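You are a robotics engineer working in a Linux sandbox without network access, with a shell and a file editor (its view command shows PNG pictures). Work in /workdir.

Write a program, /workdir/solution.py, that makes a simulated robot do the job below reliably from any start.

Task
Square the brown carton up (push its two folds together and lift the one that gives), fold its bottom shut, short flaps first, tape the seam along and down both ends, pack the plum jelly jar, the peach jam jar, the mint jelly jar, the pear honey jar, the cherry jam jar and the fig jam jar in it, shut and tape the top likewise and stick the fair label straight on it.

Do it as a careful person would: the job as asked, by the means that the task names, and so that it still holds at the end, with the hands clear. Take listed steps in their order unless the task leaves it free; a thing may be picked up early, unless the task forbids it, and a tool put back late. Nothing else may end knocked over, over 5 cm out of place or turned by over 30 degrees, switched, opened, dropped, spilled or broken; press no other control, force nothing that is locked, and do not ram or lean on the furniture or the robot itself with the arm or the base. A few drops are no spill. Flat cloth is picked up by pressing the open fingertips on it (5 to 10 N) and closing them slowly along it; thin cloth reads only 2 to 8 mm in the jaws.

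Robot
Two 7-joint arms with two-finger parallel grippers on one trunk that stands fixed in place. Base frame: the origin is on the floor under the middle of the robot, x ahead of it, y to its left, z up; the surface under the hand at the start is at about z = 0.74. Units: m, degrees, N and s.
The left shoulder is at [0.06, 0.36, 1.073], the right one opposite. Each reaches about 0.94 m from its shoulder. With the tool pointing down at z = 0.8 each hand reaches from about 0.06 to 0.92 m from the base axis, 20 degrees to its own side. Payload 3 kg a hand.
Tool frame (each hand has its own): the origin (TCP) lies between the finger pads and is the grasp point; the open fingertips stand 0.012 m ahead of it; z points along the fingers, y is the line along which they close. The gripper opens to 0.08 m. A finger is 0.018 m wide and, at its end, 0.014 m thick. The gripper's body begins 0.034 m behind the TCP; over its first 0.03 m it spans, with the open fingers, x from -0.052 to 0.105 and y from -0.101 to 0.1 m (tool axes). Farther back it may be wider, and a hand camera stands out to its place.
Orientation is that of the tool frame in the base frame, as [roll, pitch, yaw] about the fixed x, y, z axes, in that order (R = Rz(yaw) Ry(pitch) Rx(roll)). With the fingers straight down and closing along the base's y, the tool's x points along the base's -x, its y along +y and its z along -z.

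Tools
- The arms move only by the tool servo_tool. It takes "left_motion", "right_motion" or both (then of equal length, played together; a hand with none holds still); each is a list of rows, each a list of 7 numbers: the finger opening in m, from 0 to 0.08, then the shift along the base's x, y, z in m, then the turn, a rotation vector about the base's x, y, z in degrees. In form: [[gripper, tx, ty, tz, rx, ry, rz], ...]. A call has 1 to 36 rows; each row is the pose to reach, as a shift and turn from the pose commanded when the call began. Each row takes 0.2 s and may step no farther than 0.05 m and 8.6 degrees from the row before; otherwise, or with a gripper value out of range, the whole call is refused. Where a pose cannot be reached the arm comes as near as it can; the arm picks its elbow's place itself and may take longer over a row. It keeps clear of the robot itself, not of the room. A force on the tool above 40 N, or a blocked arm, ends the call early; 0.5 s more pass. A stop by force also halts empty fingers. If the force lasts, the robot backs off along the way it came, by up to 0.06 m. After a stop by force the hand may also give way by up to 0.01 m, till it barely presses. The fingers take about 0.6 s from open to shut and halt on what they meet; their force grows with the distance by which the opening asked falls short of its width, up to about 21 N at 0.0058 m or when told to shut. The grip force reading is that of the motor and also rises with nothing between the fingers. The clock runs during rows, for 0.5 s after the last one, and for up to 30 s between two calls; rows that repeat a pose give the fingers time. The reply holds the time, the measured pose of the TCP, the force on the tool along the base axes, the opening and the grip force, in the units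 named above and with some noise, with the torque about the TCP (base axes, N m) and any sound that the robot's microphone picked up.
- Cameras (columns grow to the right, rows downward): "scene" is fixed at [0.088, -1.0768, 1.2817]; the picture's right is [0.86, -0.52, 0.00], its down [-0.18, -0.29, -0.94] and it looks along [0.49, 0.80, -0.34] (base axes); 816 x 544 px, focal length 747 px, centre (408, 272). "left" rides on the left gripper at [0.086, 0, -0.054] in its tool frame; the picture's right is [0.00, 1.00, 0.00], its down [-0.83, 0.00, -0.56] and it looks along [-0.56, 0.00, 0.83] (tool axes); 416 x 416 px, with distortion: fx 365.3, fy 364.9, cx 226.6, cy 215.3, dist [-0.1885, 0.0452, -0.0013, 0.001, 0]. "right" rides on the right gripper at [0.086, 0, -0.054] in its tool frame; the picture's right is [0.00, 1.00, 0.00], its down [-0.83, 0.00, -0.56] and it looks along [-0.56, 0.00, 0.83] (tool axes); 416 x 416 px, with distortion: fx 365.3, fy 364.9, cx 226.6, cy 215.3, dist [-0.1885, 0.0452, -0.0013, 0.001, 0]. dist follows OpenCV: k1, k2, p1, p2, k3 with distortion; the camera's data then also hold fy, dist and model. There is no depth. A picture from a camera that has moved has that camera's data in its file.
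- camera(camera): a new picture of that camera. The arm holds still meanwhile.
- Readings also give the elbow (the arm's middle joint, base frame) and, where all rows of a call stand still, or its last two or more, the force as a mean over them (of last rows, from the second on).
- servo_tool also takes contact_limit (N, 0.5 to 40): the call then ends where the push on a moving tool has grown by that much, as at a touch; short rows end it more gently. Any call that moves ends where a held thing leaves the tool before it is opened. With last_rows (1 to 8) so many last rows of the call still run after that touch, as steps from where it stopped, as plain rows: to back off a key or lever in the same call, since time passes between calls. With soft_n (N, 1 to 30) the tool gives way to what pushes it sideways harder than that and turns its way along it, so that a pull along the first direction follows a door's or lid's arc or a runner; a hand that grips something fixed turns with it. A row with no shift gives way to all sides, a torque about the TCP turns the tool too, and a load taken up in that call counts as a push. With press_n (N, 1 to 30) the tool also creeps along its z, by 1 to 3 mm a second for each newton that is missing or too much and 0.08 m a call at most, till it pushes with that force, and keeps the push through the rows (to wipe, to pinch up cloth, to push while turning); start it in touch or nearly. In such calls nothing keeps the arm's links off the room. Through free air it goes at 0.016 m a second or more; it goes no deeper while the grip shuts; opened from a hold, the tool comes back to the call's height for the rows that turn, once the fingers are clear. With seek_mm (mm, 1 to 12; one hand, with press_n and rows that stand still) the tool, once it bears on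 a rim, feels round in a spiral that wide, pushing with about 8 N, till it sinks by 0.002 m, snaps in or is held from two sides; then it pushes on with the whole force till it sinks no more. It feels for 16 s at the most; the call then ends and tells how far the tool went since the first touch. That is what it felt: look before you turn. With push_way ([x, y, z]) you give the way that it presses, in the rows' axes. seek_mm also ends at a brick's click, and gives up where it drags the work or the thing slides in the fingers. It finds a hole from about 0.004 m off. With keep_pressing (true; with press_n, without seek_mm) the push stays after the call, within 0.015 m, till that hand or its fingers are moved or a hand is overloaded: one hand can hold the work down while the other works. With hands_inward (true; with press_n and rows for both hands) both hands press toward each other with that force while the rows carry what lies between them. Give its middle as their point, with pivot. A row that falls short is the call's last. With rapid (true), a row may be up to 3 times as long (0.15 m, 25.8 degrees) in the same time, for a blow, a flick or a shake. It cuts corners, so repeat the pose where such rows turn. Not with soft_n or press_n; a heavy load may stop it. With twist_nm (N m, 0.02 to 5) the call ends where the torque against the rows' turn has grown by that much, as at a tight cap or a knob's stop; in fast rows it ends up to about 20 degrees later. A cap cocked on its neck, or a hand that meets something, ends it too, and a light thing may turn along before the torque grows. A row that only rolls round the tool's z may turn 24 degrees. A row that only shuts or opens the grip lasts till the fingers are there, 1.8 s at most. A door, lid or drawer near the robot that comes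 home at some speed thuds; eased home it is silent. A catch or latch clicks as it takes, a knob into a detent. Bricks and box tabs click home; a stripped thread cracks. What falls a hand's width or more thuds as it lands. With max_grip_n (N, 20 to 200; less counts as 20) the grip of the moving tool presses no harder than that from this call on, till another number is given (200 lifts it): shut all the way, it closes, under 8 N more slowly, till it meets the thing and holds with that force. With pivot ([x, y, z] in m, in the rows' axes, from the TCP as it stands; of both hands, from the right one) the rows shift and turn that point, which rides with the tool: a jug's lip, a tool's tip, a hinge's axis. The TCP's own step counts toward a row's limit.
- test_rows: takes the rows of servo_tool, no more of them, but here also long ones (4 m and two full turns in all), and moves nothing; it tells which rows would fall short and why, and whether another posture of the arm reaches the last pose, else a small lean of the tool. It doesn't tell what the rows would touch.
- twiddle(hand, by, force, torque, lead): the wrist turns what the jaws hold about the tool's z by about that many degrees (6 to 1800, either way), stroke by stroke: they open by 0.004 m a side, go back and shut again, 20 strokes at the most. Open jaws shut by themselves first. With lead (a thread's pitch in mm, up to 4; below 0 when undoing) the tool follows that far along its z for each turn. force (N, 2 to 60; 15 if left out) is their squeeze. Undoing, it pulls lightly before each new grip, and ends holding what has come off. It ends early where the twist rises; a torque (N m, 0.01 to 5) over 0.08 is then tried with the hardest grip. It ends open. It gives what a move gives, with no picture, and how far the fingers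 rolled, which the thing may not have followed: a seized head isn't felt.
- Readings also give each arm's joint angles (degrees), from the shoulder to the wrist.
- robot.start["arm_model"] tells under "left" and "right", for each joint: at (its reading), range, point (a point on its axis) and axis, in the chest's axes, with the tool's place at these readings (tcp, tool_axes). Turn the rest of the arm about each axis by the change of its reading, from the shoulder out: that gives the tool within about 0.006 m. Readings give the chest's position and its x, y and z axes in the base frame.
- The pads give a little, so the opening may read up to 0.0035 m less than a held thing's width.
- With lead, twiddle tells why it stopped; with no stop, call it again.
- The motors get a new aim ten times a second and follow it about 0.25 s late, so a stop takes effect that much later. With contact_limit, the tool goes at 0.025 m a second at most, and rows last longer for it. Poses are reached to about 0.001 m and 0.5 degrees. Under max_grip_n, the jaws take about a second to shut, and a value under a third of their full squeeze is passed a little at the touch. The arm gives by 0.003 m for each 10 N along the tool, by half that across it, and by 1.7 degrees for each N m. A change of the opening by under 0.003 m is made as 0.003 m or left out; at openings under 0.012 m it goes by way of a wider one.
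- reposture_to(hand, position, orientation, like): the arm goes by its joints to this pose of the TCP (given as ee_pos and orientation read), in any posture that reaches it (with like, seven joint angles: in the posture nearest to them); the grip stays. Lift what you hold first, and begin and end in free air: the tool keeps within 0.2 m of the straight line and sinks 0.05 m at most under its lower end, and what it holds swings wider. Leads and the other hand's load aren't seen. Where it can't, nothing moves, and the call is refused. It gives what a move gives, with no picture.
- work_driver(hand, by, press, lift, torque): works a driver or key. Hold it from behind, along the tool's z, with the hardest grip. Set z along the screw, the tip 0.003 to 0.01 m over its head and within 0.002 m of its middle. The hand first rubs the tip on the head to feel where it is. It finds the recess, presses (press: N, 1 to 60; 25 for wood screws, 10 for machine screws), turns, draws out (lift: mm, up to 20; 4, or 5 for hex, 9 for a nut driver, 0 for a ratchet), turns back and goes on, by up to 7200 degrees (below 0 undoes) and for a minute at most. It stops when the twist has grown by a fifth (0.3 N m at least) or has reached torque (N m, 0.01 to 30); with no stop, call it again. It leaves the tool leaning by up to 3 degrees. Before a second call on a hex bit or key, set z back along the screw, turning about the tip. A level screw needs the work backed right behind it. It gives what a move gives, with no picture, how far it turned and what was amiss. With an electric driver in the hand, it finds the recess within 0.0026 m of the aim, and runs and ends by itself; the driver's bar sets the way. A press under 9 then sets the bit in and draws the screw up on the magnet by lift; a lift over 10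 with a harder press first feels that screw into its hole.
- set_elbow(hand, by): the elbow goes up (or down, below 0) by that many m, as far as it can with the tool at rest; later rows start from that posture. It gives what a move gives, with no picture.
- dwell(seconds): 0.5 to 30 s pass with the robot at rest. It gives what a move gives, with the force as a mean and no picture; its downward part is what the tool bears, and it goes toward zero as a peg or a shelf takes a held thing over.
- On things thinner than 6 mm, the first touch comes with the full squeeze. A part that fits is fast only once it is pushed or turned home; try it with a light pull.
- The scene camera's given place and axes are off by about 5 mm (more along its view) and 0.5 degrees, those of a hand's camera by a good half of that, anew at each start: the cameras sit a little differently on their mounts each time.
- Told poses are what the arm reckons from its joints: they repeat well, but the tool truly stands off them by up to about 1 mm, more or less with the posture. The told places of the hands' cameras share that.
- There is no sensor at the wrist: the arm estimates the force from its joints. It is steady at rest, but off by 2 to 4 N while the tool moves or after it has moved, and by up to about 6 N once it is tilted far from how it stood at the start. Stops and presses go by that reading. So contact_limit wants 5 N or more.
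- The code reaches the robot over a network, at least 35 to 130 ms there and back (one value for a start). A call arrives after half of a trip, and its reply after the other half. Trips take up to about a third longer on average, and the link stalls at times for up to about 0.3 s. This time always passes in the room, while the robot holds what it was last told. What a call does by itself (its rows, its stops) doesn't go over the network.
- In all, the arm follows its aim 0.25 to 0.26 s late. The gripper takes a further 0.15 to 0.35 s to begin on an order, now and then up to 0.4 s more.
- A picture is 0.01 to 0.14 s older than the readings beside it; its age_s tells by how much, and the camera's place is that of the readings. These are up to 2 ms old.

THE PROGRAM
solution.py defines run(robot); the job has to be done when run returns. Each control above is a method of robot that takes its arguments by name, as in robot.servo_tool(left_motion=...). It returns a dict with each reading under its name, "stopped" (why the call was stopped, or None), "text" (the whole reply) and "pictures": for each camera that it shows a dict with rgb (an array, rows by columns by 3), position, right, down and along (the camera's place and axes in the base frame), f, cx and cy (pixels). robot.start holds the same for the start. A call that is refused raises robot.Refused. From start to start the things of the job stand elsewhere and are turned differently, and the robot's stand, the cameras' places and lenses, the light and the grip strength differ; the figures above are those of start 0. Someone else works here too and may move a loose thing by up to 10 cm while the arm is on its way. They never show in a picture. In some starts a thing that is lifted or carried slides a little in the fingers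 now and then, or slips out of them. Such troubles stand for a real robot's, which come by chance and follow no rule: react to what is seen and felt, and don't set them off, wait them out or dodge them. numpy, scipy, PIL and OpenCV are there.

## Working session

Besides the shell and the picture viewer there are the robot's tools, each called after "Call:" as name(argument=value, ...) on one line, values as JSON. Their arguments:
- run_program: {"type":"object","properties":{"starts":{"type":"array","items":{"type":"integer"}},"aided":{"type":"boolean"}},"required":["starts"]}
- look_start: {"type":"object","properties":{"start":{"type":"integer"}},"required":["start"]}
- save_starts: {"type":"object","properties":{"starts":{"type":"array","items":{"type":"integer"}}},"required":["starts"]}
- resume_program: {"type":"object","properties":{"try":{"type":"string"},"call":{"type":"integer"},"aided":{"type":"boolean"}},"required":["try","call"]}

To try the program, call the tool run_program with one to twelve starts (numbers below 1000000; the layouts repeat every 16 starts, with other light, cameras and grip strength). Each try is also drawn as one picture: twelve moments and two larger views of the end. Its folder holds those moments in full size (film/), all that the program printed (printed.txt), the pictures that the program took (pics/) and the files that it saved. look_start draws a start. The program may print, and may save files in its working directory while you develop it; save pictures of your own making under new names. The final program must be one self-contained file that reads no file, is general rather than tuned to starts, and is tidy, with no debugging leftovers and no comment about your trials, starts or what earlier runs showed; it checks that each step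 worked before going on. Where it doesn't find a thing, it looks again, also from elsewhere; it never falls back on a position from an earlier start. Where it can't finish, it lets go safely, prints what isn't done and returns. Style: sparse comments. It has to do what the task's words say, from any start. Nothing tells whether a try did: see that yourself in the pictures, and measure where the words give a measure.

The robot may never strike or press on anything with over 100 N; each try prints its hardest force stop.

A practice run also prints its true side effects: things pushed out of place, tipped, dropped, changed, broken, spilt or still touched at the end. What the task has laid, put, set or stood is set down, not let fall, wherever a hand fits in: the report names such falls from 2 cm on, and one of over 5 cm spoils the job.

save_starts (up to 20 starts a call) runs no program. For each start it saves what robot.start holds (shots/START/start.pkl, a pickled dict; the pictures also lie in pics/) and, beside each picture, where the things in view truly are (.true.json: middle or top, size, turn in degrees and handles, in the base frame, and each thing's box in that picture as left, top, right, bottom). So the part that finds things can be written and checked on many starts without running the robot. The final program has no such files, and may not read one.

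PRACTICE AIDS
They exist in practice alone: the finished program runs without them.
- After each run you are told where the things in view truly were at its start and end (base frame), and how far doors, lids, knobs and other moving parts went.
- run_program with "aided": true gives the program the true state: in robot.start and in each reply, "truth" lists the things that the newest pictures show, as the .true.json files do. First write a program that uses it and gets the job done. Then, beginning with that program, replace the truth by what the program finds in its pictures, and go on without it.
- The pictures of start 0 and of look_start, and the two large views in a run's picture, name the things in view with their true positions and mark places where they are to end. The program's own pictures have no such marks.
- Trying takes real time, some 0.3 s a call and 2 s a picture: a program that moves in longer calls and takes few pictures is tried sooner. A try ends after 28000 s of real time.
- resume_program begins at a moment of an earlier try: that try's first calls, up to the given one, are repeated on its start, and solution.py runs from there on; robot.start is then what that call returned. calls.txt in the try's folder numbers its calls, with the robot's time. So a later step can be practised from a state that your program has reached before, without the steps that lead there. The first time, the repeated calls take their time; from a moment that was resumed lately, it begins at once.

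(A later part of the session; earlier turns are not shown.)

```bash
cd /workdir; sed -n 1,290p src/f_job.py
```

```text
# ---------------------------------------------------------------- the job

# Where the carton is worked on (x, y, yaw), chosen so that both arms reach all round it.
FLAT_PLACE = vec(0.70, -0.05, -90)
WORK_PLACE = vec(0.68, -0.10, -8)
LANDING_PLACE = vec(0.68, -0.145, -8)
ASIDE = {"left": vec(0.58, 0.32, 1.1), "right": vec(0.58, -0.45, 1.1)}
PARKING = {"left": ((0.76, 0.68, 0.60), (0.52, 0.555)), "right": ((0.745, 0.67, 0.595), (-0.72, -0.755))}
# Plum, peach, mint, pear, cherry, fig.
JAMS = np.array([(0.39, 0.31, 0.30), (0.57, 0.32, 0.11), (0.26, 0.53, 0.21),
                 (0.45, 0.39, 0.15), (0.62, 0.22, 0.16), (0.49, 0.33, 0.18)])
# Hand, l, n and the hand's yaw for which its fingers fit between the jars.
SLOTS = (("left", 0, -0.038, 90), ("left", 0, 0.038, 90), ("left", -0.056, -0.028, 132),
         ("right", -0.056, 0.028, 228), ("right", 0.056, 0.028, 132), ("right", 0.056, -0.028, 228))
NEUTRAL = {"left": (5, 10, 5, 105, 0, 60, -20), "right": (0, 5, 5, 110, 0, 60, -20)}
FLAP_POSTURE = (67, 31, -25, 121, -125, 51, 74)
SQUEEZE_POSTURE = {"left": (2, 60, 15, 78, 70, 78, -135), "right": (-25, 40, 28, 119, 92, 60, -158)}
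LABEL_POSTURE = (0, 45, 10, 100, -110, 28, 20)


def need(condition, trouble):
    if not condition:
        raise Failed(trouble)


class Job(Arms):
    def __init__(self, robot):
        super().__init__(robot)
        self.held = {}
        self.lying = self.standing = self.gun = self.label = self.spots = None
        self.packed = 0

    def let_go(self):
        """Puts down what the hands hold and takes them up and away."""
        for h in ("right", "left"):
            try:
                if h in self.held and self.opening(h) > 0.001 and not self.grip[h]:
                    self.go(h, raised(self.aim[h], 0.1), step=0.03)
                    self.put_down(h, *self.held[h])
                self.held.pop(h, None)
                p, R = self.aim[h]
                self.go(h, (p, R, max(self.grip[h], min(self.opening(h) + 0.015, 0.08))), (p - 0.05 * R[:, 2],))
                self.go(h, raised(self.aim[h], np.clip(1.08 - self.aim[h][0][2], 0, 0.25)))
            except (Failed, self.robot.Refused):
                self.held.pop(h, None)
        for h in HANDS:
            try:
                self.reposture(h, (ASIDE[h], DOWN), NEUTRAL[h])
            except (Failed, self.robot.Refused):
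                pass

    def put_down(self, h, pose, height, opening):
        self.go(h, raised(pose, height), raised(pose, 0.02), step=0.04)
        self.go(h, pose, step=0.007)
        self.go(h, (None, None, opening))
        self.held.pop(h, None)
        self.go(h, raised(pose, 0.025), step=0.0125)
        self.go(h, raised(pose, min(height, 0.15)))

    # ------------------------------------------------------------ looking

    def scan(self, h):
        """Views of the hand's side of the table from more and more places."""
        for x, y, z in ((0.6, 0.3, 1.16), (0.6, 0.5, 1.16), (0.6, 0.12, 1.16), (0.7, 0.35, 1.1), (0.52, 0.4, 1.1)):
            self.go(h, (vec(x, SIDE[h] * y - 0.05, z), DOWN, 0.08))
            yield self.look(h)

    def search(self, h, finder, name):
        for view in self.scan(h):
            found = finder(view)
            if found is not None:
                return found
        raise Failed(f"the {name} isn't in sight")

    def survey_jars(self, count):
        """Lids of the jars that stand on the table, from left to right."""
        lids = []
        for views in zip(*map(self.scan, HANDS)):
            for lid in [lid for view in views for lid in find_lids(view)]:
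                inside = self.standing is not None and apart(lid, self.standing) < 0.11
                if not inside and all(apart(lid, other) > 0.03 for other in lids):
                    lids.append(lid)
            if len(lids) >= count:
                return sorted(lids, key=lambda lid: -lid[1])
        raise Failed("not all jars are in sight")

    def overlook(self, point):
        """Both cameras look at the point from the robot's side, and again from elsewhere if asked."""
        for yaw, distance in ((125, 0.48), (100, 0.55), (145, 0.58)):
            self.both(lambda h: [(*looking_at(point, SIDE[h] * yaw, distance), 0.08)])
            yield [self.look(h) for h in HANDS]

    def see_sleeve(self, *corners):
        middle = vec(0.7, -0.1, TABLE + 0.04) if self.lying is None else Sleeve(self.lying).at(0, -0.05, 0.05)
        for views in self.overlook(middle):
            if corners:
                guesses = [np.r_[self.lying[:3], corner] for corner in corners]
                found = find_carton(views, lying_shape, guesses, (0.015, 0.015, 5, 12))
            else:
                found = find_flat_carton(views)
            if found is not None:
                self.lying = found
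                return Sleeve(found)
        raise Failed("the carton isn't in sight")

    def see_box(self, upright, *flaps):
        """flaps: pairs of angles that the short and the long upper flaps may have."""
        guesses = [np.r_[self.standing[:3], 90, short, short, long, long] for short, long in flaps]
        for views in self.overlook(vec(*self.standing[:2], rim_height(upright) - 0.025)):
            found = find_carton(views, lambda p: standing_shape(p, upright), guesses, (0.015, 0.015, 5, 3, 8, 8, 8, 8))
            if found is not None:
                self.standing = found
                return Box(found, upright)
        raise Failed("the carton isn't in sight")

    # ------------------------------------------------------------ jars

    def jar_grip(self, h, lid, near):
        """Yaw at which the fingers keep clear of the things near, and the tilt that a far jar needs."""
        x, y = lid[:2] - (0.06, 0.36 * SIDE[h])
        tilt, outward = np.clip(300 * (math.hypot(x, y) - 0.765), 0, 35), math.degrees(math.atan2(y, x))
        turns = range(-90, 91, 15) if tilt < 8 else range(-30, 31, 15)
        yaw = max((outward + a for a in turns), key=lambda a: min(
            0.018, *(room(lid + s * heading(a + 90), near) for s in (0.044, -0.044))) - 1e-5 * abs(a - outward))
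        return yaw, turn(Y, -tilt) @ DOWN

    def take_jar(self, h, lid, R, depth):
        back = 0.06 * R[:, 2] * (1, 1, 0)
        self.go(h, (lid + 0.13 * Z - back, R, 0.074), (lid + (0.06 + np.linalg.norm(back)) * Z - back,))
        seen = lid_centre(self.look(h), lid)
        need(seen is not None and apart(seen, lid) < 0.013, "a jar isn't where it was")
        self.go(h, (seen + 0.022 * Z,), step=0.025)
        self.go(h, (seen - depth * Z,), contact_limit=12)
        width = self.shut(h)
        self.held[h] = ((seen - depth * Z, R), 0.12, 0.074)
        need(0.046 < width < 0.056, "the fingers missed a jar")
        return width

    def park_jars(self):
        """Makes room round the carton."""
        lids = self.survey_jars(6)
        self.label = self.search("left", find_label, "label")
        self.gun = self.search("right", find_gun, "tape gun")
        fixtures = feeder_shape(self.label) + gun_shape(self.gun)
        if self.spots is None:
            rows = {h: [[vec(x, y, LID) for x in xs] for y in ys] for h, (xs, ys) in PARKING.items()}
            self.spots = {h: max(rows[h], key=lambda row: min([0.07] + [room(p, fixtures) for p in row])) for h in HANDS}
        for h, own in zip(HANDS, (lids[:3], lids[3:])):
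            loose = sorted((j for j in own if all(apart(j, p) > 0.02 for p in self.spots[h])), key=lambda j: j[0])
            free = [p for p in self.spots[h] if all(apart(j, p) > 0.02 for j in own)]
            while loose:
                lid, spot = loose.pop(0), free.pop(0)
                yaw, R = self.jar_grip(h, lid, fixtures + [drum(j, 0.026, 0) for j in loose])
                self.take_jar(h, lid, turn(Z, yaw) @ R, 0.007)
                self.go(h, raised(self.aim[h], 0.1))
                self.put_down(h, (spot - 0.0065 * Z, R), 0.1, 0.074)

    def calibrate(self):
        """Finds how the hand cameras sit by looking at the parked jars from several sides."""
        sightings = {h: [] for h in HANDS}
        for yaw, distance in ((180, 0.22), (110, 0.24), (120, 0.45), (180, 0.45), (230, 0.42), (235, 0.24)):
            self.both(lambda h: [(*looking_at(self.spots[h][1], SIDE[h] * yaw, distance), 0.08)])
            for h in HANDS:
                view = self.look(h)
                seen = [lid_centre(view, spot) for spot in self.spots[h]]
                sightings[h] += [(view, k, view.project(lid)) for k, lid in enumerate(seen) if lid is not None]
        self.both(lambda h: [raised(self.aim[h], 0.1), (ASIDE[h], DOWN)])
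        for h in HANDS:
            need(len(sightings[h]) >= 10, "the parked jars aren't in sight")
            self.mount[h], misfit = camera_mount(sightings[h], self.spots[h])
            need(misfit < 5, "the views of the parked jars don't agree")

    def pack(self):
        box = self.see_box(True, (-60, -65))
        self.both(lambda h: [(ASIDE[h], DOWN)])
        waiting = self.name_jars(self.survey_jars(6 - self.packed))
        for lid, (h, l, n, yaw) in zip(waiting, SLOTS[self.packed:]):
            other = HANDS[h == "left"]
            if apart(self.aim[other][0], box.origin) < 0.33:
                self.go(other, (ASIDE[other], DOWN))
            width = self.take_jar(h, lid, DOWN, 0.003)
            self.go(h, raised(self.aim[h], 0.15))
            floor = TABLE + BOARD + (0.0042 if l else 0.0002)
            place = vec(*box.at(l, n, 0)[:2], floor + 0.062)
            self.put_down(h, (place, tool(-Z, heading(box.yaw + yaw))), 0.15, width + 0.007)
            self.packed += 1
        self.go("right", (*looking_at(vec(*box.origin[:2], LID), box.yaw + 200, 0.36), 0.08))

    def name_jars(self, lids):
        """The jars in the order of the list, each hand's by their colours."""
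        ordered = []
        for h, jams in zip(HANDS, (JAMS[:3], JAMS[3:])):
            own = lids[len(ordered):][:sum(slot[0] == h for slot in SLOTS[self.packed:])]
            if len(own) > 1:
                self.go(h, looking_at(np.mean(own, 0) - 0.03 * Z, SIDE[h] * 120, 0.3))
                view = self.look(h)
                colours = np.array([jam_colour(view, lid) for lid in own])
                order = min(permutations(range(len(own))), key=lambda o: np.sum((colours[list(o)] - jams[-len(own):]) ** 2))
                own = [own[k] for k in order]
            ordered += own
        return ordered

    # ------------------------------------------------------------ squaring up

    def slide_flat(self):
        for depth in (0.002, 0.003, 0.004, 0.005):
            sleeve = self.see_sleeve()
            if apart(self.lying, FLAT_PLACE) < 0.012 and abs(self.lying[2] - FLAT_PLACE[2]) < 5:
                return
            start, end = [(s.at(0, -SHORT / 2, 0.0235 - depth), s.axes @ DOWN, 0.08)
                          for s in (sleeve, Sleeve(np.r_[FLAT_PLACE, 2]))]
            self.move({"left": [(ASIDE["left"], DOWN)], "right": [raised(start, 0.2), raised(start, 0.025)]})
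            self.go("right", start, step=0.01)
            self.go("right", end, step=0.015, deg=4)
            self.go("right", raised(end, 0.1))
            self.lying = np.r_[FLAT_PLACE, 2]
        raise Failed("the flat carton doesn't slide")

    def open_folds(self, sleeve):
        def folds(gap, up=0.0):
            return {"left": [raised(sleeve.left_fold(gap), up)], "right": [raised(sleeve.right_fold(gap), up)]}

        self.move(folds(0.01, 0.1))
        self.move(folds(0.005), step=0.02)
        self.move(folds(-0.005), step=0.003)
        lifts = ((3, 6), (6, 6), (12, 6), (20, 10), (30, 20), (40, 28), (50, 36), (60, 44))
        self.move({"left": [sleeve.left_fold(-0.0075, tilt) for _, tilt in lifts],
                   "right": [sleeve.right_fold(-0.0075, corner) for corner, _ in lifts]}, step=0.005, deg=4)
        self.wait(2)
        self.go("right", *[sleeve.right_fold(0.0004 * (60 - a) - 0.0075, a) for a in (50, 40, 30, 20)], step=0.015)
        clear = sleeve.right_fold(0.025, 20)
        self.move({"left": [raised(sleeve.left_fold(0.008, 44), 0.01), raised(sleeve.left_fold(0.03, 20), 0.2)],
                   "right": [clear, raised(clear, 0.15)]})

    def overbend(self, sleeve, seconds):
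        """Bends the corners well past square, since the card springs back."""
        waiting = sleeve.at(-0.17, 0.12, 0.22), turn(Y, -20) @ DOWN, 0.07
        beside = sleeve.right_wall(sleeve.corner - 3, 0.012)
        self.move({"left": [waiting], "right": [raised(beside, 0.2)]})
        self.move({"left": [sleeve.lower_flap(0.04, 0.03), sleeve.lower_flap(0, 0.005)], "right": [beside]}, step=0.035)
        self.go("left", sleeve.lower_flap(0, -0.006), step=0.004)
        self.go("right", *map(sleeve.right_wall, sweep(sleeve.corner, 135.5, 5)))
        self.wait(seconds)
        self.go("right", *map(sleeve.right_wall, sweep(135.5, 63, 5)), raised(sleeve.right_wall(63, 0.01), 0.12))
        self.go("left", sleeve.lower_flap(0, 0.01), sleeve.lower_flap(0.06, 0.04), step=0.02)
        self.go("left", waiting)

    def square(self):
        sleeve = self.see_sleeve(2, 25, 90, 50, 70)
        if sleeve.corner < 12:
            self.open_folds(sleeve)
            sleeve = self.see_sleeve(25, 2, 40)
            need(sleeve.corner >= 12, "the folds didn't give")
        for seconds in (12, 18, 25):
            if sleeve.corner > 87:
                return
            self.overbend(sleeve, seconds)
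            sleeve = self.see_sleeve(90, 70)
        need(sleeve.corner > 84, "the carton springs back from square")

    def stand_up(self):
        """Stands the tube on its top flaps, so that the bottom can be shut from above."""
        hold, goal = Sleeve(self.lying).upper_flap(), Box(WORK_PLACE, False).pinch()
        self.move({"left": [(vec(0.48, 0.18, 1.02), turn(Y, -30) @ DOWN, 0.06)], "right": [(ASIDE["right"], DOWN)]})
        self.reposture("left", (hold[0] - 0.1 * hold[1][:, 2], hold[1]), FLAP_POSTURE)
        self.go("left", hold, step=0.03)
        need(0.001 < self.shut("left") < 0.007, "the fingers missed the flap")
        self.go("left", raised(hold[:2], 0.125), raised(goal, 0.06), step=0.02, deg=5)
        self.release_flap(goal)
        self.reposture("left", looking_at(goal[0] - 0.08 * Z, 125, 0.48), NEUTRAL["left"])

    def release_flap(self, goal):
        self.go("left", goal, step=0.008)
        self.go("left", (None, None, 0.05))
        self.go("left", raised(goal, 0.09))
        self.standing = WORK_PLACE

    def settle(self, upright):
        """Lifts the carton to the work place by a flap, if it is off it."""
        for _ in range(3):
            box = self.see_box(upright, (0, 0))
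            if apart(self.standing, WORK_PLACE) < 0.009 and abs(box.yaw - WORK_PLACE[2]) < 4:
                return box
            hold, goal = box.pinch(0.05), Box(WORK_PLACE, upright).pinch()
            self.move({"left": [raised(hold, 0.08)], "right": [(ASIDE["right"], DOWN)]})
            self.go("left", hold, step=0.025)
            need(0.001 < self.shut("left") < 0.007, "the fingers missed the flap")
            self.go("left", raised(hold[:2], 0.015), raised(goal, 0.015), step=0.015, deg=4)
```

```bash
cd /workdir; sed -n 290,520p src/f_job.py
```

```text
            self.go("left", raised(hold[:2], 0.015), raised(goal, 0.015), step=0.015, deg=4)
            self.release_flap(goal)
        raise Failed("the carton doesn't stay at the work place")

    # ------------------------------------------------------------ flaps

    def fold_short(self):
        box = self.settle(False)
        self.both(lambda h: [raised(box.push_short(h, 0, 0.01), 0.04)])
        self.both(lambda h: [box.push_short(h, 0, 0.01)] + [box.push_short(h, a) for a in sweep(0, 120)], step=0.015)
        self.both(lambda h: [(vec(*self.aim[h][0][:2], box.origin[2] - 0.038),)], step=0.004)
        self.wait(9)
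        self.both(lambda h: [raised(self.aim[h], 0.115)], step=0.02)

    def fold_long(self):
        box = self.see_box(False, (90, 0))
        self.both(lambda h: [raised(box.push_long(h, 0, 0.01), 0.07), box.push_long(h, 0, 0.01)])
        self.both(lambda h: [box.push_long(h, a) for a in sweep(0, 84)], step=0.015, contact_limit=16)
        self.both(lambda h: [box.push_long(h, 92)], step=0.004)
        self.wait(7)
        self.both(lambda h: [box.push_long(h, a) for a in sweep(92, 45)] + [raised(box.push_long(h, 45, 0.01), 0.1)])

    def turn_over(self):
        box, goal = self.see_box(False, (90, 90)), Box(LANDING_PLACE, True)
        low, high = 0.105, 0.17
        end = HIGH + FLAP + BOARD / 2 - low
        for h in HANDS:
            self.go(h, (box.at(-0.03, 0.2 * SIDE[h], 0.16),))
            self.reposture(h, box.squeeze(h, 0, 0.26, 0.08), SQUEEZE_POSTURE[h])
        self.both(lambda h: [box.squeeze(h, 0, low + 0.01, 0.04), box.squeeze(h, 0, low, 0.008)], step=0.03)
        self.both(lambda h: [box.squeeze(h, 0, low, -0.004)], step=0.003)
        self.both(lambda h: [box.squeeze(h, 0, high, -0.004)], step=0.015)
        self.both(lambda h: [box.squeeze(h, roll, high, -0.004) for roll in sweep(0, 180, 6)])
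        self.both(lambda h: [goal.squeeze(h, 180, z, -0.004) for z in (0.15, end + 0.012)], step=0.015, deg=3)
        self.both(lambda h: [goal.squeeze(h, 180, end, -0.004), goal.squeeze(h, 180, end, 0.012)], step=0.004)
        self.both(lambda h: [goal.squeeze(h, 180, end + 0.05, 0.015), goal.squeeze(h, 180, 0.27, 0.08)], step=0.035)
        self.standing = LANDING_PLACE
        for h in HANDS:
            self.reposture(h, looking_at(goal.origin, SIDE[h] * 125, 0.48), NEUTRAL[h])

    def spread_flaps(self):
        """Bends the top flaps outward, out of the hands' way."""
        box = self.settle(True)
        for pose, angle in ((box.spread_long, -118), (box.spread_short, -110)):
            self.both(lambda h: [raised(pose(h, 0, 0.008), 0.07)])
            self.both(lambda h: [pose(h, 0, 0.008)] + [pose(h, a) for a in sweep(0, angle)], step=0.018)
            self.wait(6)
            self.both(lambda h: [pose(h, a) for a in sweep(angle, -55, 10)] + [raised(pose(h, -55), 0.12)])

    def shut_top(self):
        """The left hand keeps both short flaps down until the first long flap lies over them."""
        box = self.see_box(True, (-60, -65))
        start = min(self.standing[4:6]) - 2
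        self.both(lambda h: [raised(box.pull_short(h, start, 0.012), 0.12)])
        self.both(lambda h: [box.pull_short(h, start, 0.012)], step=0.02)
        self.both(lambda h: [box.pull_short(h, a) for a in sweep(start, 40)], step=0.015)
        self.move({"left": [box.pull_short("left", max(a - 28, 40)) for a in sweep(40, 126)],
                   "right": [box.pull_short("right", min(a, 97)) for a in sweep(40, 126)]}, step=0.015)
        for h, angle, reached in (("right", self.standing[7] - 2, 65), ("left", self.standing[6] - 2, -24)):
            p, out, beside = self.aim[h][0], SIDE[h] * box.n, box.push_long(h, angle, 0.014)
            self.go(h, (p + 0.03 * Z + 0.012 * out,), (p + 0.09 * Z + 0.08 * out,), raised(beside, 0.08), beside)
            self.go(h, *[box.push_long(h, a) for a in sweep(angle, reached)], step=0.015)
        self.go("right", *[box.push_long("right", a) for a in sweep(65, 91)], step=0.015)
        self.go("left", *[box.push_long("left", a, tilt=max(24, 18 + 0.15 * a)) for a in sweep(-24, 90)], step=0.015)
        self.wait(7)
        self.both(lambda h: [box.push_long(h, a, tilt=28 + 4 * SIDE[h]) for a in sweep(90, 34, 14)]
                  + [raised(box.push_long(h, 34, 0.02), 0.08)])

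    # ------------------------------------------------------------ tape

    def take_gun(self):
        for _ in range(3):
            yaw = turn(Z, self.gun[2])
            hold = vec(*self.gun[:2], TABLE + 0.024) + GUN_GRIP[0] * yaw[:, 0], yaw @ turn(Y, 0.5 - GUN_TILT) @ DOWN
            self.go("right", (hold[0] + 0.25 * Z, yaw @ DOWN, 0.04), (hold[0] + 0.17 * Z,))
            seen = best_fit([self.look("right")], gun_shape, [self.gun], (0.01, 0.01, 4), 0.4)
            steady = seen is not None and apart(seen, self.gun) < 0.001 and abs(seen[2] - self.gun[2]) < 0.7
            self.gun = seen if seen is not None else self.search("right", find_gun, "tape gun")
            if steady:
                break
        self.go("right", raised(hold, 0.03))
        self.go("right", hold, step=0.01)
        width = self.shut("right")
        self.held["right"] = ((hold[0] + 0.001 * Z, hold[1]), 0.25, 0.038)
        need(0.019 < width < 0.025, "the fingers missed the gun's handle")
        self.go("right", raised(hold, 0.25), step=0.03)

    def press_until(self, sound, pose, depths):
        for depth in depths:
            self.go("right", pose(depth), step=0.005)
            if sound in self.heard:
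                return depth
        return None

    def is_taped(self, box):
        """Looks along the seam from both ends."""
        for h, way, yaw in (("left", -1, 160), ("right", 1, -30)):
            before = self.aim[h]
            self.go(h, looking_at(box.at(way * HALF_L, 0, -0.01), box.yaw + yaw, 0.185))
            view = self.look(h)
            self.go(h, before)
            seam = [view.along(box.at(0, n, 0), box.at(way * 0.104, n, 0)) for n in (-0.012, 0.012)]
            wall = view.along(box.at(way * HALF_L, 0, -0.002), box.at(way * HALF_L, 0, -0.038))
            if min(is_tape(line).mean() for line in seam + [wall]) < 0.9:
                return False
        return True

    def tape(self, upright):
        for strip in range(3):
            box = self.see_box(upright, (90, 90), (90, 55), (60, 38))
            if min(self.standing[6:]) > 65 and self.is_taped(box):
                return
            need(strip < 2, "the tape doesn't cover the seam and both ends")
            self.lay_tape(box)

    def lay_tape(self, box):
        end, top, low = HALF_L + ROLLER, BOARD / 2 + ROLLER, -0.04
        self.move({"left": [raised(box.clamp(30), 0.08)], "right": [(ASIDE["right"], DOWN)]})
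        self.go("left", box.clamp(30, -0.008), step=0.025)
        for angle in (45, 60, 75):
            self.go("left", box.clamp(angle), step=0.005)
        self.go("left", box.clamp(90), box.clamp(90, 0.006), step=0.004)
        self.take_gun()

        self.go("right", box.roller(end + 0.02, 0.09, 14), step=0.04, deg=7)
        self.go("right", box.roller(end + 0.01, 0, 14), box.roller(end + 0.007, low, 14), step=0.02)
        depth = self.press_until("rip", lambda d: box.roller(end - d, low, 14), np.arange(0.002, 0.021, 0.003))
        need(depth is not None, "the tape doesn't take on the far end")
        self.go("right", box.roller(end - depth - 0.003, low, 14), box.roller(end - depth - 0.003, -0.006, 16), step=0.005)
        self.go("right", box.roller(end - 0.002, -0.004, 14), box.roller(end - 0.002, top + 0.006, 14),
                box.roller(0.096, top + 0.006, 5), step=0.005, deg=4)
        self.go("right", box.roller(0.096, top - 0.003, 5), step=0.003)
        self.go("right", box.roller(0.05, top - 0.003, 0), step=0.008)
        need(self.opening("right") < 0.0245, "the gun has turned in the fingers")

        self.go("left", raised(self.aim["left"], 0.03), box.steady(0.03), box.steady(0.004))
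        self.go("left", box.steady(-0.007), step=0.004)
        self.go("right", *[box.roller(l, top - 0.003, swing) for l, swing in ((0, 0), (-0.05, 5), (-0.09, 15), (-0.105, 20))],
                step=0.008, deg=3)
        self.go("right", box.roller(-0.106, top + 0.005, 22), box.roller(-end - 0.008, top + 0.002, 45),
                box.roller(-end - 0.008, -0.008, 76), step=0.008, deg=5)
        depth = self.press_until("rip", lambda d: box.roller(d - end, -0.008, 76), np.arange(-0.002, 0.014, 0.003))
        need(depth is not None, "the tape doesn't take on the near end")
        self.go("right", box.roller(depth + 0.003 - end, low, 76), step=0.004)
        self.go("right", box.roller(depth - 0.003 - end, low, 60), box.roller(depth - 0.003 - end, low, 40), deg=4)
        if "snap" not in self.heard:
            self.press_until("snap", lambda d: box.roller(depth + d - end, low, 38), np.arange(-0.001, 0.012, 0.002))
        self.go("right", box.roller(-end - 0.03, low, 40), step=0.01)
        self.go("right", box.roller(-end - 0.03, 0.05, 30), (vec(0.5, -0.4, box.origin[2] + 0.24),), step=0.03)
        self.go("left", box.steady(0.03), box.steady(0.16))
        self.put_down("right", *self.held["right"])

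    # ------------------------------------------------------------ label

    def stick_label(self):
        box = self.see_box(True, (90, 90))
        self.go("right", (ASIDE["right"], DOWN))
        self.label = self.search("left", find_label, "label")
        self.go("left", looking_at(vec(*self.label[:2], LABEL_Z), 180, 0.26))
        self.label = find_label(self.look("left"))
        need(self.label is not None, "the label isn't where it was")
        ahead = heading(self.label[2])

        def feeder(along, up, pitch, opening=None):
            return nip(vec(*self.label[:2], LABEL_Z + up) + along * ahead, ahead, pitch, opening)

        def carton(along, up, opening=None):
            return nip(box.at(along, 0.034, BOARD / 2 + up), box.l, 40, opening)

        self.go("left", (feeder(-0.1, 0.15, 40)[0], None, 0.03))
        self.reposture("left", feeder(-0.08, 0.07, 40), LABEL_POSTURE)
        self.go("left", feeder(-0.066, 0.02, 40), feeder(-0.035, -0.001, 40), feeder(-0.035, 0.0075, 40), step=0.012)
        self.shut("left")
        self.go("left", feeder(-0.036, 0.014, 42), feeder(-0.033, 0.03, 45), feeder(-0.021, 0.06, 45), step=0.005)
        self.go("left", feeder(-0.026, 0.1, 45), step=0.01)
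        self.go("left", feeder(-0.04, 0.14, 45), carton(-0.009, 0.12), carton(-0.009, 0.085), step=0.03, deg=6)
        self.go("right", looking_at(box.at(0.02, 0.034, 0.055), box.yaw - 70, 0.25))
        self.look("right"), self.look("left")
        self.go("left", carton(-0.009, 0.07))
        self.go("left", carton(-0.015, 0.055), carton(-0.022, 0.042), carton(-0.028, 0.029), carton(-0.031, 0.019), step=0.005)
        self.go("left", carton(-0.031, 0.022, 0.008), (), ())
        self.go("left", carton(-0.047, 0.027), carton(-0.061, 0.032), step=0.004)
        self.go("left", carton(-0.09, 0.1), (ASIDE["left"],))

    def press_label(self):
        box = Box(self.standing, True)
        top = box.origin[2] + BOARD / 2
        self.go("right", (*looking_at(box.at(0, 0.034, 0), box.yaw + 180, 0.28), 0.08))
        label = find_label(self.look("right"), top)
        need(label is not None, "the label isn't on the carton")
        for opening in (0.04, 0.0):
            presses = [(vec(*label[:2], top + 0.012) + along * heading(label[2]), turn(Z, label[2]) @ DOWN, opening)
                       for along in (0.0375, 0.0125, -0.0125, -0.0375)]
            self.go("right", raised(presses[0], 0.02), (), ())
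            self.go("right", *[raised(press, z) for press in presses for z in (0.008, -0.0035, -0.0035, -0.0035, 0.008)], step=0.007)
        self.go("right", raised(self.aim["right"], 0.1), (ASIDE["right"], DOWN, 0.08))
        need(abs(label[2] - box.yaw) < 4, "the label is askew")


STEPS = (("making room round the carton", Job.park_jars),
         ("checking the hand cameras", Job.calibrate),
         ("sliding the carton into reach", Job.slide_flat),
         ("squaring the carton", Job.square),
         ("standing it bottom up", Job.stand_up),
         ("folding the short bottom flaps", Job.fold_short),
         ("folding the long bottom flaps", Job.fold_long),
         ("taping the bottom", lambda job: job.tape(False)),
         ("turning the carton over", Job.turn_over),
         ("opening the top", Job.spread_flaps),
         ("packing the jars", Job.pack),
         ("shutting the top", Job.shut_top),
         ("taping the top", lambda job: job.tape(True)),
         ("laying the label", Job.stick_label),
         ("pressing the label on", Job.press_label))


def run(robot):
    job = Job(robot)
    for number, (name, step) in enumerate(STEPS):
        for _ in range(4):
            try:
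                step(job)
                break
            except (Failed, robot.Refused) as trouble:
                print(f"Trouble in {name}: {trouble}")
                job.let_go()
        else:
            print("Not done: " + ", ".join(name for name, _ in STEPS[number:]))
            return
```

```bash
cd /workdir; cat dev/dbg.py dev/build.py dev/brief.py dev/seg.py dev/dry.py dev/mock.py dev/T.py dev/mont.py dev/kin.py; ls runs | tail -20; nproc; free -g
```

```text
# ================================================================ development wrapper
import sys as _sys, pickle as _pickle, base64 as _b64, time as _time, json as _json
from PIL import Image as _Image
np.set_printoptions(precision=4, suppress=True, linewidth=250)
_D = dict(calls=0, truth={}, job=None, figs=0, t0=_time.time())
def log(*a):
    with open("log.txt", "a") as f: print(*a, file=f)
class _Proxy:
    def __init__(s, r): s._r = r; s.start = r.start; s.Refused = r.Refused
    def __getattr__(s, name):
        def call(**kw):
            _D['calls'] += 1
            try: rep = getattr(s._r, name)(**kw)
            except s._r.Refused as e: log('  #%d REFUSED' % _D['calls'], name, e); raise
            _D['fresh'] = {t["name"].replace("brown carton ", "").replace("brown ", ""): t for t in rep.get("truth", [])}
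            _D['truth'].update(_D['fresh'])
            if name != 'camera':
                f = _sys._getframe(1); where = []
                while f and f.f_code.co_name != 'run':
                    if f.f_code.co_name not in ('move', 'go', 'both', '<lambda>', 'call'): where.append('%s:%d' % (f.f_code.co_name, f.f_lineno))
                    f = f.f_back
                out = '#%d %.0fs %s' % (_D['calls'], rep.get('time', 0), '<'.join(where[:2]))
                for h in HANDS:
                    if h + '_ee_pos' in rep and (h + '_motion' in kw or kw.get('hand') == h or name == 'dwell'):
                        q = np.array(rep[h + '_joint angles']); m = np.minimum(q - [-164, -99, -164, 25, -164, -33, -209], [164, 99, 164, 174, 164, 179, 119] - q)
                        out += ' | %s %s F%s o%.4f m%d/%d' % (h[0], np.round(rep[h + '_ee_pos'], 3).tolist(), np.round(rep[h + '_ft_force']).astype(int).tolist(), rep[h + '_opening'], m.min(), m.argmin() + 1)
                        if m.min() < 12 or name == 'reposture_to': out += ' q' + str(q.round().astype(int).tolist())
                log(out.replace(', ', ','), _short(_D['fresh']))
                for l in rep.get('text', '').split('\n'):
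                    if l and not l.startswith(("stops so", "time", "left_", "right_", "chest", "left joints", "right joints")): log('    TEXT', l[:250])
            return rep
        return call
def _short(T):
    c = T.get('carton'); s = ' C%s %s/%s' % (c['centre'], c['yaw'], c['tilt']) if c else ''
    return (s + ' ' + ' '.join(''.join(w[0] for w in n.split()) + ':%.0f' % t['now'] for n, t in sorted(T.items()) if 'now' in t)).replace(', ', ',')
def _overlay(v, solids, feature):
    im = cv2.resize(np.clip(v.rgb * 140, 0, 255).astype(np.uint8), None, fx=1.5, fy=1.5, interpolation=cv2.INTER_CUBIC)
    r, uv, n = outline(v, solids)
    if len(uv):
        for p, g in zip(uv, nearest_edges(v, uv, n, 3, feature)):
            cv2.circle(im, tuple(np.round((p + 0.5) * 1.5 - 0.5).astype(int).tolist()), 1, (255, 0, 255) if not np.isfinite(g) else (0, 255, 255) if abs(g) < 0.8 else (255, 255, 0) if g > 0 else (0, 0, 255), -1)
    return im
def best_fit(views, shape, guesses, spread, least, feature=warmth):
    fits = [fit_outline(views, shape, guess, spread, feature) for guess in guesses]
    numbers, share, sd = max(fits, key=lambda fit: fit[1], default=(None, 0, None))
    if numbers is not None:
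        T = _D['truth']; err = ''
        if len(numbers) == 4 and 'carton' in T: err = 'err %s' % ((numbers[:2] - T['carton']['centre'][:2]) * 1000).round(1) + ' dyaw %.1f' % (numbers[2] - T['carton']['yaw'])
        elif len(numbers) == 8 and 'carton' in T:
            wall = numbers[:2] - 0.0743 * heading(numbers[2] + numbers[3])[:2]
            err = 'err %s' % ((wall - T['carton']['centre'][:2]) * 1000).round(1) + ' dyaw %.1f' % nearest_turn(numbers[2] - T['carton']['yaw'], 0, 180)
        elif feature is whiteness and 'fair label' in T: err = 'err %s' % ((numbers[:2] - T['fair label']['centre'][:2]) * 1000).round(1) + ' dyaw %.1f' % (numbers[2] - 90 - T['fair label']['yaw'])
        elif feature is warmth and 'red tape gun' in T:
            g = T['red tape gun']; err = 'err %s' % ((numbers[:2] + (turn(Z, numbers[2]) @ vec(0.068, 0.015, 0))[:2] - g['centre'][:2]) * 1000).round(1) + ' dyaw %.1f' % (numbers[2] - g['yaw'])
        log('  FIT@%d' % _D['calls'], numbers[:2], numbers[2:].round(1), 'share', [round(float(f[1]), 2) for f in fits], 'sd', (sd[:2] * 1000).round(1), sd[2:].round(1), err, _short(T) if len(numbers) > 3 else '')
        _Image.fromarray(np.hstack([_overlay(v, shape(numbers), feature) for v in views])).save('fit%03d.jpg' % _D['calls'], quality=88)
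    return numbers if share >= least else None
_mount0 = camera_mount
def camera_mount(sightings, lids):
    r = _mount0(sightings, lids); log('  MOUNT', len(sightings), (r[0][:3] * 1000).round(1), np.degrees(r[0][3:]).round(2), round(r[1], 2)); return r
_KEEP = ('aim', 'grip', 'gain', 'mount', 'held', 'lying', 'standing', 'gun', 'label', 'spots', 'packed')
def run(robot):
    robot = _Proxy(robot); job = _D['job'] = Job(robot)
    if RESUME:
        st = _pickle.loads(_b64.b64decode(RESUME)); _D['calls'] = st.pop('calls')
        for k, v in st.items(): setattr(job, k, v)
    for number, (name, step) in list(enumerate(STEPS + (('end', None),)))[FIRST:LAST + 2]:
        if number > FIRST:
            job.wait(0.5)
            _pickle.dump(dict({k: getattr(job, k) for k in _KEEP if hasattr(job, k)}, calls=_D['calls']), open('state%02d.pkl' % number, 'wb'))
        log('=== STEP %d %s, after call %d, real %.0f s' % (number, name, _D['calls'], _time.time() - _D['t0']))
        if number > LAST or step is None: break
        for attempt in range(TRIES):
            try:
                step(job); break
            except (Failed, robot.Refused) as trouble:
                log('!!! TROUBLE in %s: %s' % (name, trouble)); print('trouble %d: %s' % (number, str(trouble)[:100]))
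                if attempt == TRIES - 1: return
                job.let_go()
        if number in HOOKS: HOOKS[number](job)
HOOKS = {}
"""build.py final | build.py FIRST LAST [TRIES] [run folder to resume from]"""
import sys, glob, base64, pickle, os
src=''.join(open(f).read() for f in sorted(glob.glob('/workdir/src/[a-z]_*.py')))
if sys.argv[1]!='final':
    first,last=int(sys.argv[1]),int(sys.argv[2]); tries=int(sys.argv[3]) if len(sys.argv)>3 else 2; res=''
    if len(sys.argv)>4:
        raw=open(f'/workdir/runs/{sys.argv[4]}/state{first:02d}.pkl','rb').read(); res=base64.b64encode(raw).decode(); print('resume',sys.argv[4],'call',pickle.loads(raw)['calls'])
    src+=open('/workdir/dev/dbg.py').read()+f'FIRST, LAST, TRIES, RESUME = {first}, {last}, {tries}, {res!r}\n'
    if os.path.exists('/workdir/dev/hooks.py'): src+=open('/workdir/dev/hooks.py').read()
open('/workdir/solution.py','w').write(src); compile(src,'solution.py','exec'); print('built',len(src.split('\n')),'lines')
"""brief.py RUN... : troubles, sounds and the last lines of dev logs"""
import sys,re,glob
for pat in sys.argv[1:]:
  for d in sorted(glob.glob('/workdir/runs/'+pat+'*')):
    L=open(d+'/log.txt').read().split('\n'); print('##',d.split('/')[-1],[l for l in L if l.startswith('===')][-1][4:])
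    for i,l in enumerate(L):
        if l.startswith('!!!') or 'thud' in l or 'REFUSED' in l:
            j=max(k for k in range(i) if L[k].startswith('#')); print('  ',re.sub(r' [a-z]{2,3}:-?\d+','',L[j])[:170]); print('     ',l[:200])
"""seg.py RUN FROM TO [keys] : calls FROM..TO of a dev log, shortened"""
import sys,re
L=open('/workdir/runs/'+sys.argv[1]+'/log.txt').read().split('\n'); a,b=int(sys.argv[2]),int(sys.argv[3]); keep=sys.argv[4].split(',') if len(sys.argv)>4 else []
n=0
for l in L:
    m=re.match(r'#(\d+)',l) or re.match(r'  FIT@(\d+)',l)
    if m: n=int(m.group(1))
    if a<=n<=b:
        l=re.sub(r' ([a-z]{2,3}):-?\d+',lambda m:m.group(0) if m.group(1) in keep else '',l)
        if 'C' not in keep: l=re.sub(r' C\[.*?\] \S+','',l)
        print(re.sub(r'<\w+:\d+','',l).replace('0.','.')[:190])
"""Dry run of the job with ideal perception and a kinematic robot; reports joint margins per step."""
import sys; sys.path.insert(0,'/workdir/dev')
exec(open('/workdir/dev/T.py').read())
import kin, pickle
def margin(A,q):
    m=np.minimum(q-A.rng[:,0],A.rng[:,1]-q); m[3]=min(q[3]-25,A.rng[3,1]-q[3]); return m
def improve(A,q,p,R,n):
    for _ in range(n):
        pp,RR,P,Ax=A.fk(q,True); v=np.linalg.svd(np.vstack([np.cross(Ax,pp-P).T,Ax.T]))[2][-1]
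        c=min((0,4,-4),key=lambda s:np.sum(np.exp(-margin(A,q+s*v)/12)))
        if c==0: break
        q2,e=A.ik(p,R,q+c*v,margin=0)
        if e>5e-4: break
        q=q2
    return q
S=pickle.load(open('/workdir/shots/0/start.pkl','rb')); LAY=int(sys.argv[1]) if len(sys.argv)>1 else 0
T=json.load(open(f'/workdir/runs/014_start{LAY}/truth.json'))
class Refused(Exception): pass
class Robot:
    Refused=Refused
    def __init__(s): s.start=S; s.st=dict(S); s.q={h:np.array(S[h+'_joint angles']) for h in HANDS}; s.worst={}; s.n=0
    def rep(s,dt): s.n+=1; s.st=dict(s.st,time=s.st['time']+dt,text='heard: rip snap',stopped=None); return s.st
    def set(s,h,p,R,q0=None):
        A=kin.ARM[h]; q,e=A.ik(p,R,s.q[h] if q0 is None else np.array(q0,float),margin=0)
        if e<5e-4: q=improve(A,q,p,R,1 if q0 is None else 0)
        s.q[h]=q; m=margin(A,q); v=m.min() if e<5e-4 else -1000*e
        f=sys._getframe(1)
        while f.f_code.co_filename.find('f_job')<0 or f.f_code.co_name in('put_down','<lambda>'): f=f.f_back
        if v<s.worst.get(h,(999,))[0]: s.worst[h]=(round(v),int(m.argmin())+1,f.f_lineno,q.round().astype(int).tolist())
        s.st[h+'_ee_pos']=p; s.st[h+'_orientation']=Rotation.from_matrix(R).as_euler('xyz',degrees=True)
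    def servo_tool(s,left_motion=None,right_motion=None,**kw):
        s.st=dict(s.st)
        for h,m in (('left',left_motion),('right',right_motion)):
            if m is None: continue
            n=len(m); assert 1<=n<=36; last=np.zeros(7); p0=np.array(s.st[h+'_ee_pos']); R0=Rotation.from_euler('xyz',s.st[h+'_orientation'],degrees=True)
            for r in map(np.array,m):
                assert 0<=r[0]<=0.08 and np.linalg.norm(r[1:4]-last[1:4])<=0.05
                assert np.degrees((Rotation.from_rotvec(r[4:],degrees=True)*Rotation.from_rotvec(last[4:],degrees=True).inv()).magnitude())<=8.6; last=r
                s.set(h,p0+r[1:4],(Rotation.from_rotvec(r[4:],degrees=True)*R0).as_matrix())
            s.st[h+'_opening']=r[0]
        return s.rep(0.2*n+0.6)
    def reposture_to(s,hand,position,orientation,like): s.st=dict(s.st); s.set(hand,np.array(position),Rotation.from_euler('xyz',orientation,degrees=True).as_matrix(),like); return s.rep(4)
    def dwell(s,seconds): return s.rep(seconds)
    def camera(s,camera): return dict(pictures={camera:S['pictures'][camera]})
def need(*a): pass
r=Robot(); job=Job(r)
JARS=[vec(*t['centre'][:2],LID) for k,t in T.items() if 'jar' in k]
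def find_lids(v): return JARS if job.spots is None else sum(job.spots.values(),[])
def lid_centre(v,g): return g
def find_label(v,z=None): return vec(*T['fair label']['centre'][:2],T['fair label']['yaw']+90) if z is None else np.r_[Box(job.standing,True).at(0,0.034,0)[:2],job.standing[2]]
GUNS=[(.656,-.522,-7),(.763,-.501,-15),(.749,-.504,4),(.746,-.509,-10),(.687,-.514,0),(.769,-.506,-2),(.755,-.523,-3),(.777,-.542,16),(.677,-.522,-16),(.703,-.493,0)]
def find_gun(v): return vec(*GUNS[LAY])
def best_fit(v,s,g,*a): return g[0]
def find_carton(v,s,g,*a): return g[0]
def find_flat_carton(v): return vec(*T['brown carton']['centre'][:2],T['brown carton']['yaw'],2) if job.lying is None else job.lying
def camera_mount(*a): return np.zeros(6),0
only=[int(a) for a in sys.argv[2:]]
if only: job.standing=np.r_[WORK_PLACE,90,90,90,90,90] if only[0]>4 else None; job.gun=find_gun(0)
for k,(name,step) in enumerate(STEPS):
    if only and k not in only: continue
    r.worst={}; step(job); print(k,name[:22],'t=%.0f'%r.st['time'],r.worst)
print('calls',r.n)
"""Smoke test: runs solution.py against a robot that follows every row exactly (no physics)."""
import sys, os, pickle, json, runpy, numpy as np, tempfile
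from scipy.spatial.transform import Rotation as Rot
S=pickle.load(open('/workdir/shots/0/start.pkl','rb'))
TRUTH=json.load(open('/workdir/runs/014_start0/truth.json')); TRUTH=list(TRUTH.values()) if isinstance(TRUTH,dict) else TRUTH
class Refused(Exception): pass
class Robot:
    Refused=Refused
    def __init__(s):
        s.start=dict(S,truth=TRUTH); s.st=dict(s.start); s.n=0
    def rep(s,dt=0):
        s.n+=1; s.st=dict(s.st,time=s.st['time']+dt,text='',stopped=None); return s.st
    def servo_tool(s,left_motion=None,right_motion=None,**kw):
        s.st=dict(s.st)
        for h,m in (('left',left_motion),('right',right_motion)):
            if m is None: continue
            assert 1<=len(m)<=36; n=len(m); p=np.zeros(7)
            for r in m:
                r=np.array(r); assert 0<=r[0]<=0.08, r
                assert np.linalg.norm(r[1:4]-p[1:4])<=0.0501*(3 if kw.get('rapid') else 1),(h,'step',r,p)
                assert np.degrees((Rot.from_rotvec(r[4:],degrees=True)*Rot.from_rotvec(p[4:],degrees=True).inv()).magnitude())<=8.61,(h,'turn'); p=r
            s.st[h+'_ee_pos']=list(np.round(np.array(s.st[h+'_ee_pos'])+p[1:4],4)); s.st[h+'_opening']=p[0]
            s.st[h+'_orientation']=list((Rot.from_rotvec(p[4:],degrees=True)*Rot.from_euler('xyz',s.st[h+'_orientation'],degrees=True)).as_euler('xyz',degrees=True))
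        return s.rep(0.2*n+0.6)
    def reposture_to(s,hand,position,orientation,like=None):
        s.st=dict(s.st); s.st[hand+'_ee_pos']=position; s.st[hand+'_orientation']=orientation; return s.rep(4)
    def dwell(s,seconds): return s.rep(seconds)
    def set_elbow(s,hand,by): return s.rep(1)
    def camera(s,camera): return dict(pictures={camera:S['pictures'][camera]},truth=TRUTH,text='')
os.chdir(tempfile.mkdtemp()); r=Robot(); runpy.run_path('/workdir/solution.py')['run'](r); print('mock ok: calls',r.n,'time',round(r.st['time']))
import sys, json, glob, time
from PIL import Image
import numpy as np
np.set_printoptions(precision=4,suppress=True,linewidth=200)
for f in sorted(glob.glob('/workdir/src/[a-z]_*.py')): exec(compile(open(f).read(),f,'exec'))
def pic(path):
    c=json.load(open(path.replace('.png','.json'))); c['rgb']=np.array(Image.open(path).convert('RGB')); return c
def u8(rgb,k=140): return np.clip(rgb*k,0,255).astype(np.uint8)
def sheet(ims,cols,out='/workdir/v/a.png'):
    h=max(i.shape[0] for i in ims); w=max(i.shape[1] for i in ims)
    ims=[np.pad(i,((0,h-i.shape[0]),(0,w-i.shape[1]),(0,0))) for i in ims]; ims+=[ims[0]*0]*(-len(ims)%cols)
    Image.fromarray(np.vstack([np.hstack(ims[i:i+cols]) for i in range(0,len(ims),cols)])).save(out)
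def overlay(v,solids,feature=warmth,k=2,reach=3):
    im=cv2.resize(u8(v.rgb),None,fx=k,fy=k,interpolation=cv2.INTER_CUBIC)
    r,uv,n=outline(v,solids)
    if len(uv):
        g=nearest_edges(v,uv,n,reach,feature)
        for p,gg in zip(uv,g): cv2.circle(im,tuple(np.round((p+0.5)*k-0.5).astype(int).tolist()),1,(255,0,255) if not np.isfinite(gg) else (0,255,255) if abs(gg)<0.8 else (255,255,0) if gg>0 else (0,0,255),-1)
    return im
import sys, glob, os
from PIL import Image, ImageDraw
def mont(files,out,cols=3,scale=1.0):
    ims=[Image.open(f).convert('RGB') for f in files]
    w=max(i.width for i in ims); h=max(i.height for i in ims)
    w=int(w*scale);h=int(h*scale)
    rows=(len(ims)+cols-1)//cols
    M=Image.new('RGB',(w*min(cols,len(ims)),h*rows))
    for k,(i,f) in enumerate(zip(ims,files)):
        s=min(w/i.width,h/i.height)
        i=i.resize((int(i.width*s),int(i.height*s)),Image.LANCZOS)
        ImageDraw.Draw(i).text((3,3),os.path.basename(f),fill=(255,255,0))
        M.paste(i,((k%cols)*w,(k//cols)*h))
    M.save(out)
if __name__=='__main__':
    mont(sys.argv[4:],sys.argv[1],int(sys.argv[2]),float(sys.argv[3]))
import numpy as np, pickle, math
from scipy.spatial.transform import Rotation as Rot
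S=pickle.load(open('/workdir/shots/0/start.pkl','rb'))
CH=np.array(S['chest position'])
def rod(a,t):
    K=np.array([[0,-a[2],a[1]],[a[2],0,-a[0]],[-a[1],a[0],0]])
    return np.eye(3)+math.sin(t)*K+(1-math.cos(t))*K@K
class Arm:
    def __init__(s,h):
        m=S['arm_model'][h]; s.at=np.array(m['at']); s.rng=np.array(m['range']); s.pt=np.array(m['point'])+CH
        s.ax=np.array(m['axis']); s.ax/=np.linalg.norm(s.ax,axis=1)[:,None]; s.tcp=np.array(m['tcp'])+CH; s.R=Rot.from_matrix(np.array(m['tool_axes']).T).as_matrix()
    def fk(s,q,full=False):
        R=np.eye(3);t=np.zeros(3);P=[];A=[]
        for i in range(7):
            P.append(R@s.pt[i]+t);A.append(R@s.ax[i])
            Ri=rod(s.ax[i],math.radians(q[i]-s.at[i]))
            t=t+R@(s.pt[i]-Ri@s.pt[i]);R=R@Ri
        p=R@s.tcp+t;Rt=R@s.R
        return (p,Rt,np.array(P),np.array(A)) if full else (p,Rt)
    def ik(s,p,R,q0=None,it=100,margin=4,centre=0.0):
        q=np.array(s.at if q0 is None else q0,float)
        lo,hi=s.rng[:,0]+margin,s.rng[:,1]-margin
        lo[3]=28
        for _ in range(it):
            pp,RR,P,A=s.fk(q,True)
            e=np.r_[p-pp,0.2*Rot.from_matrix(R@RR.T).as_rotvec()]
            if np.linalg.norm(e)<1e-4: break
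            J=np.vstack([np.cross(A,pp-P).T,0.2*A.T])
            w=np.ones(7)
            for k in range(3):
                Jw=J*w
                dq=w*(Jw.T@np.linalg.solve(Jw@Jw.T+1e-4*np.eye(6),e))
                bad=((q<=lo+1e-6)&(dq<0))|((q>=hi-1e-6)&(dq>0))
                if not bad.any(): break
                w[bad]=0
            dq=np.degrees(dq); dq*=min(1,15/max(1e-9,np.abs(dq).max()))
            q=np.clip(q+dq,lo,hi)
        return q,np.linalg.norm(e)
    def best(s,p,R,n=25,seed=0):
        rs=np.random.RandomState(seed);out=[]
        for k in range(n):
            q0=s.at+rs.randn(7)*np.array([30,20,40,20,70,40,90])*(k>0)
            q,e=s.ik(p,R,np.clip(q0,s.rng[:,0]+5,s.rng[:,1]-5))
            if e<5e-4: out.append((min((q-s.rng[:,0]).min(),(s.rng[:,1]-q).min()),q))
        out.sort(key=lambda a:-a[0]); return out
ARM={h:Arm(h) for h in ('left','right')}
048_start0
049_start0
050_start0
051_start0
052_start0
053_start0
054_start0
055_start0
056_start0
056_start1
057_start0
057_start1
057_start2
058_start0
059_start0
060_start0
061_start1
061_start3
061_start5
061_start7
2
               total        used        free      shared  buff/cache   available
Mem:               3           0           3           0           0           3
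Swap:              0           0           0
```

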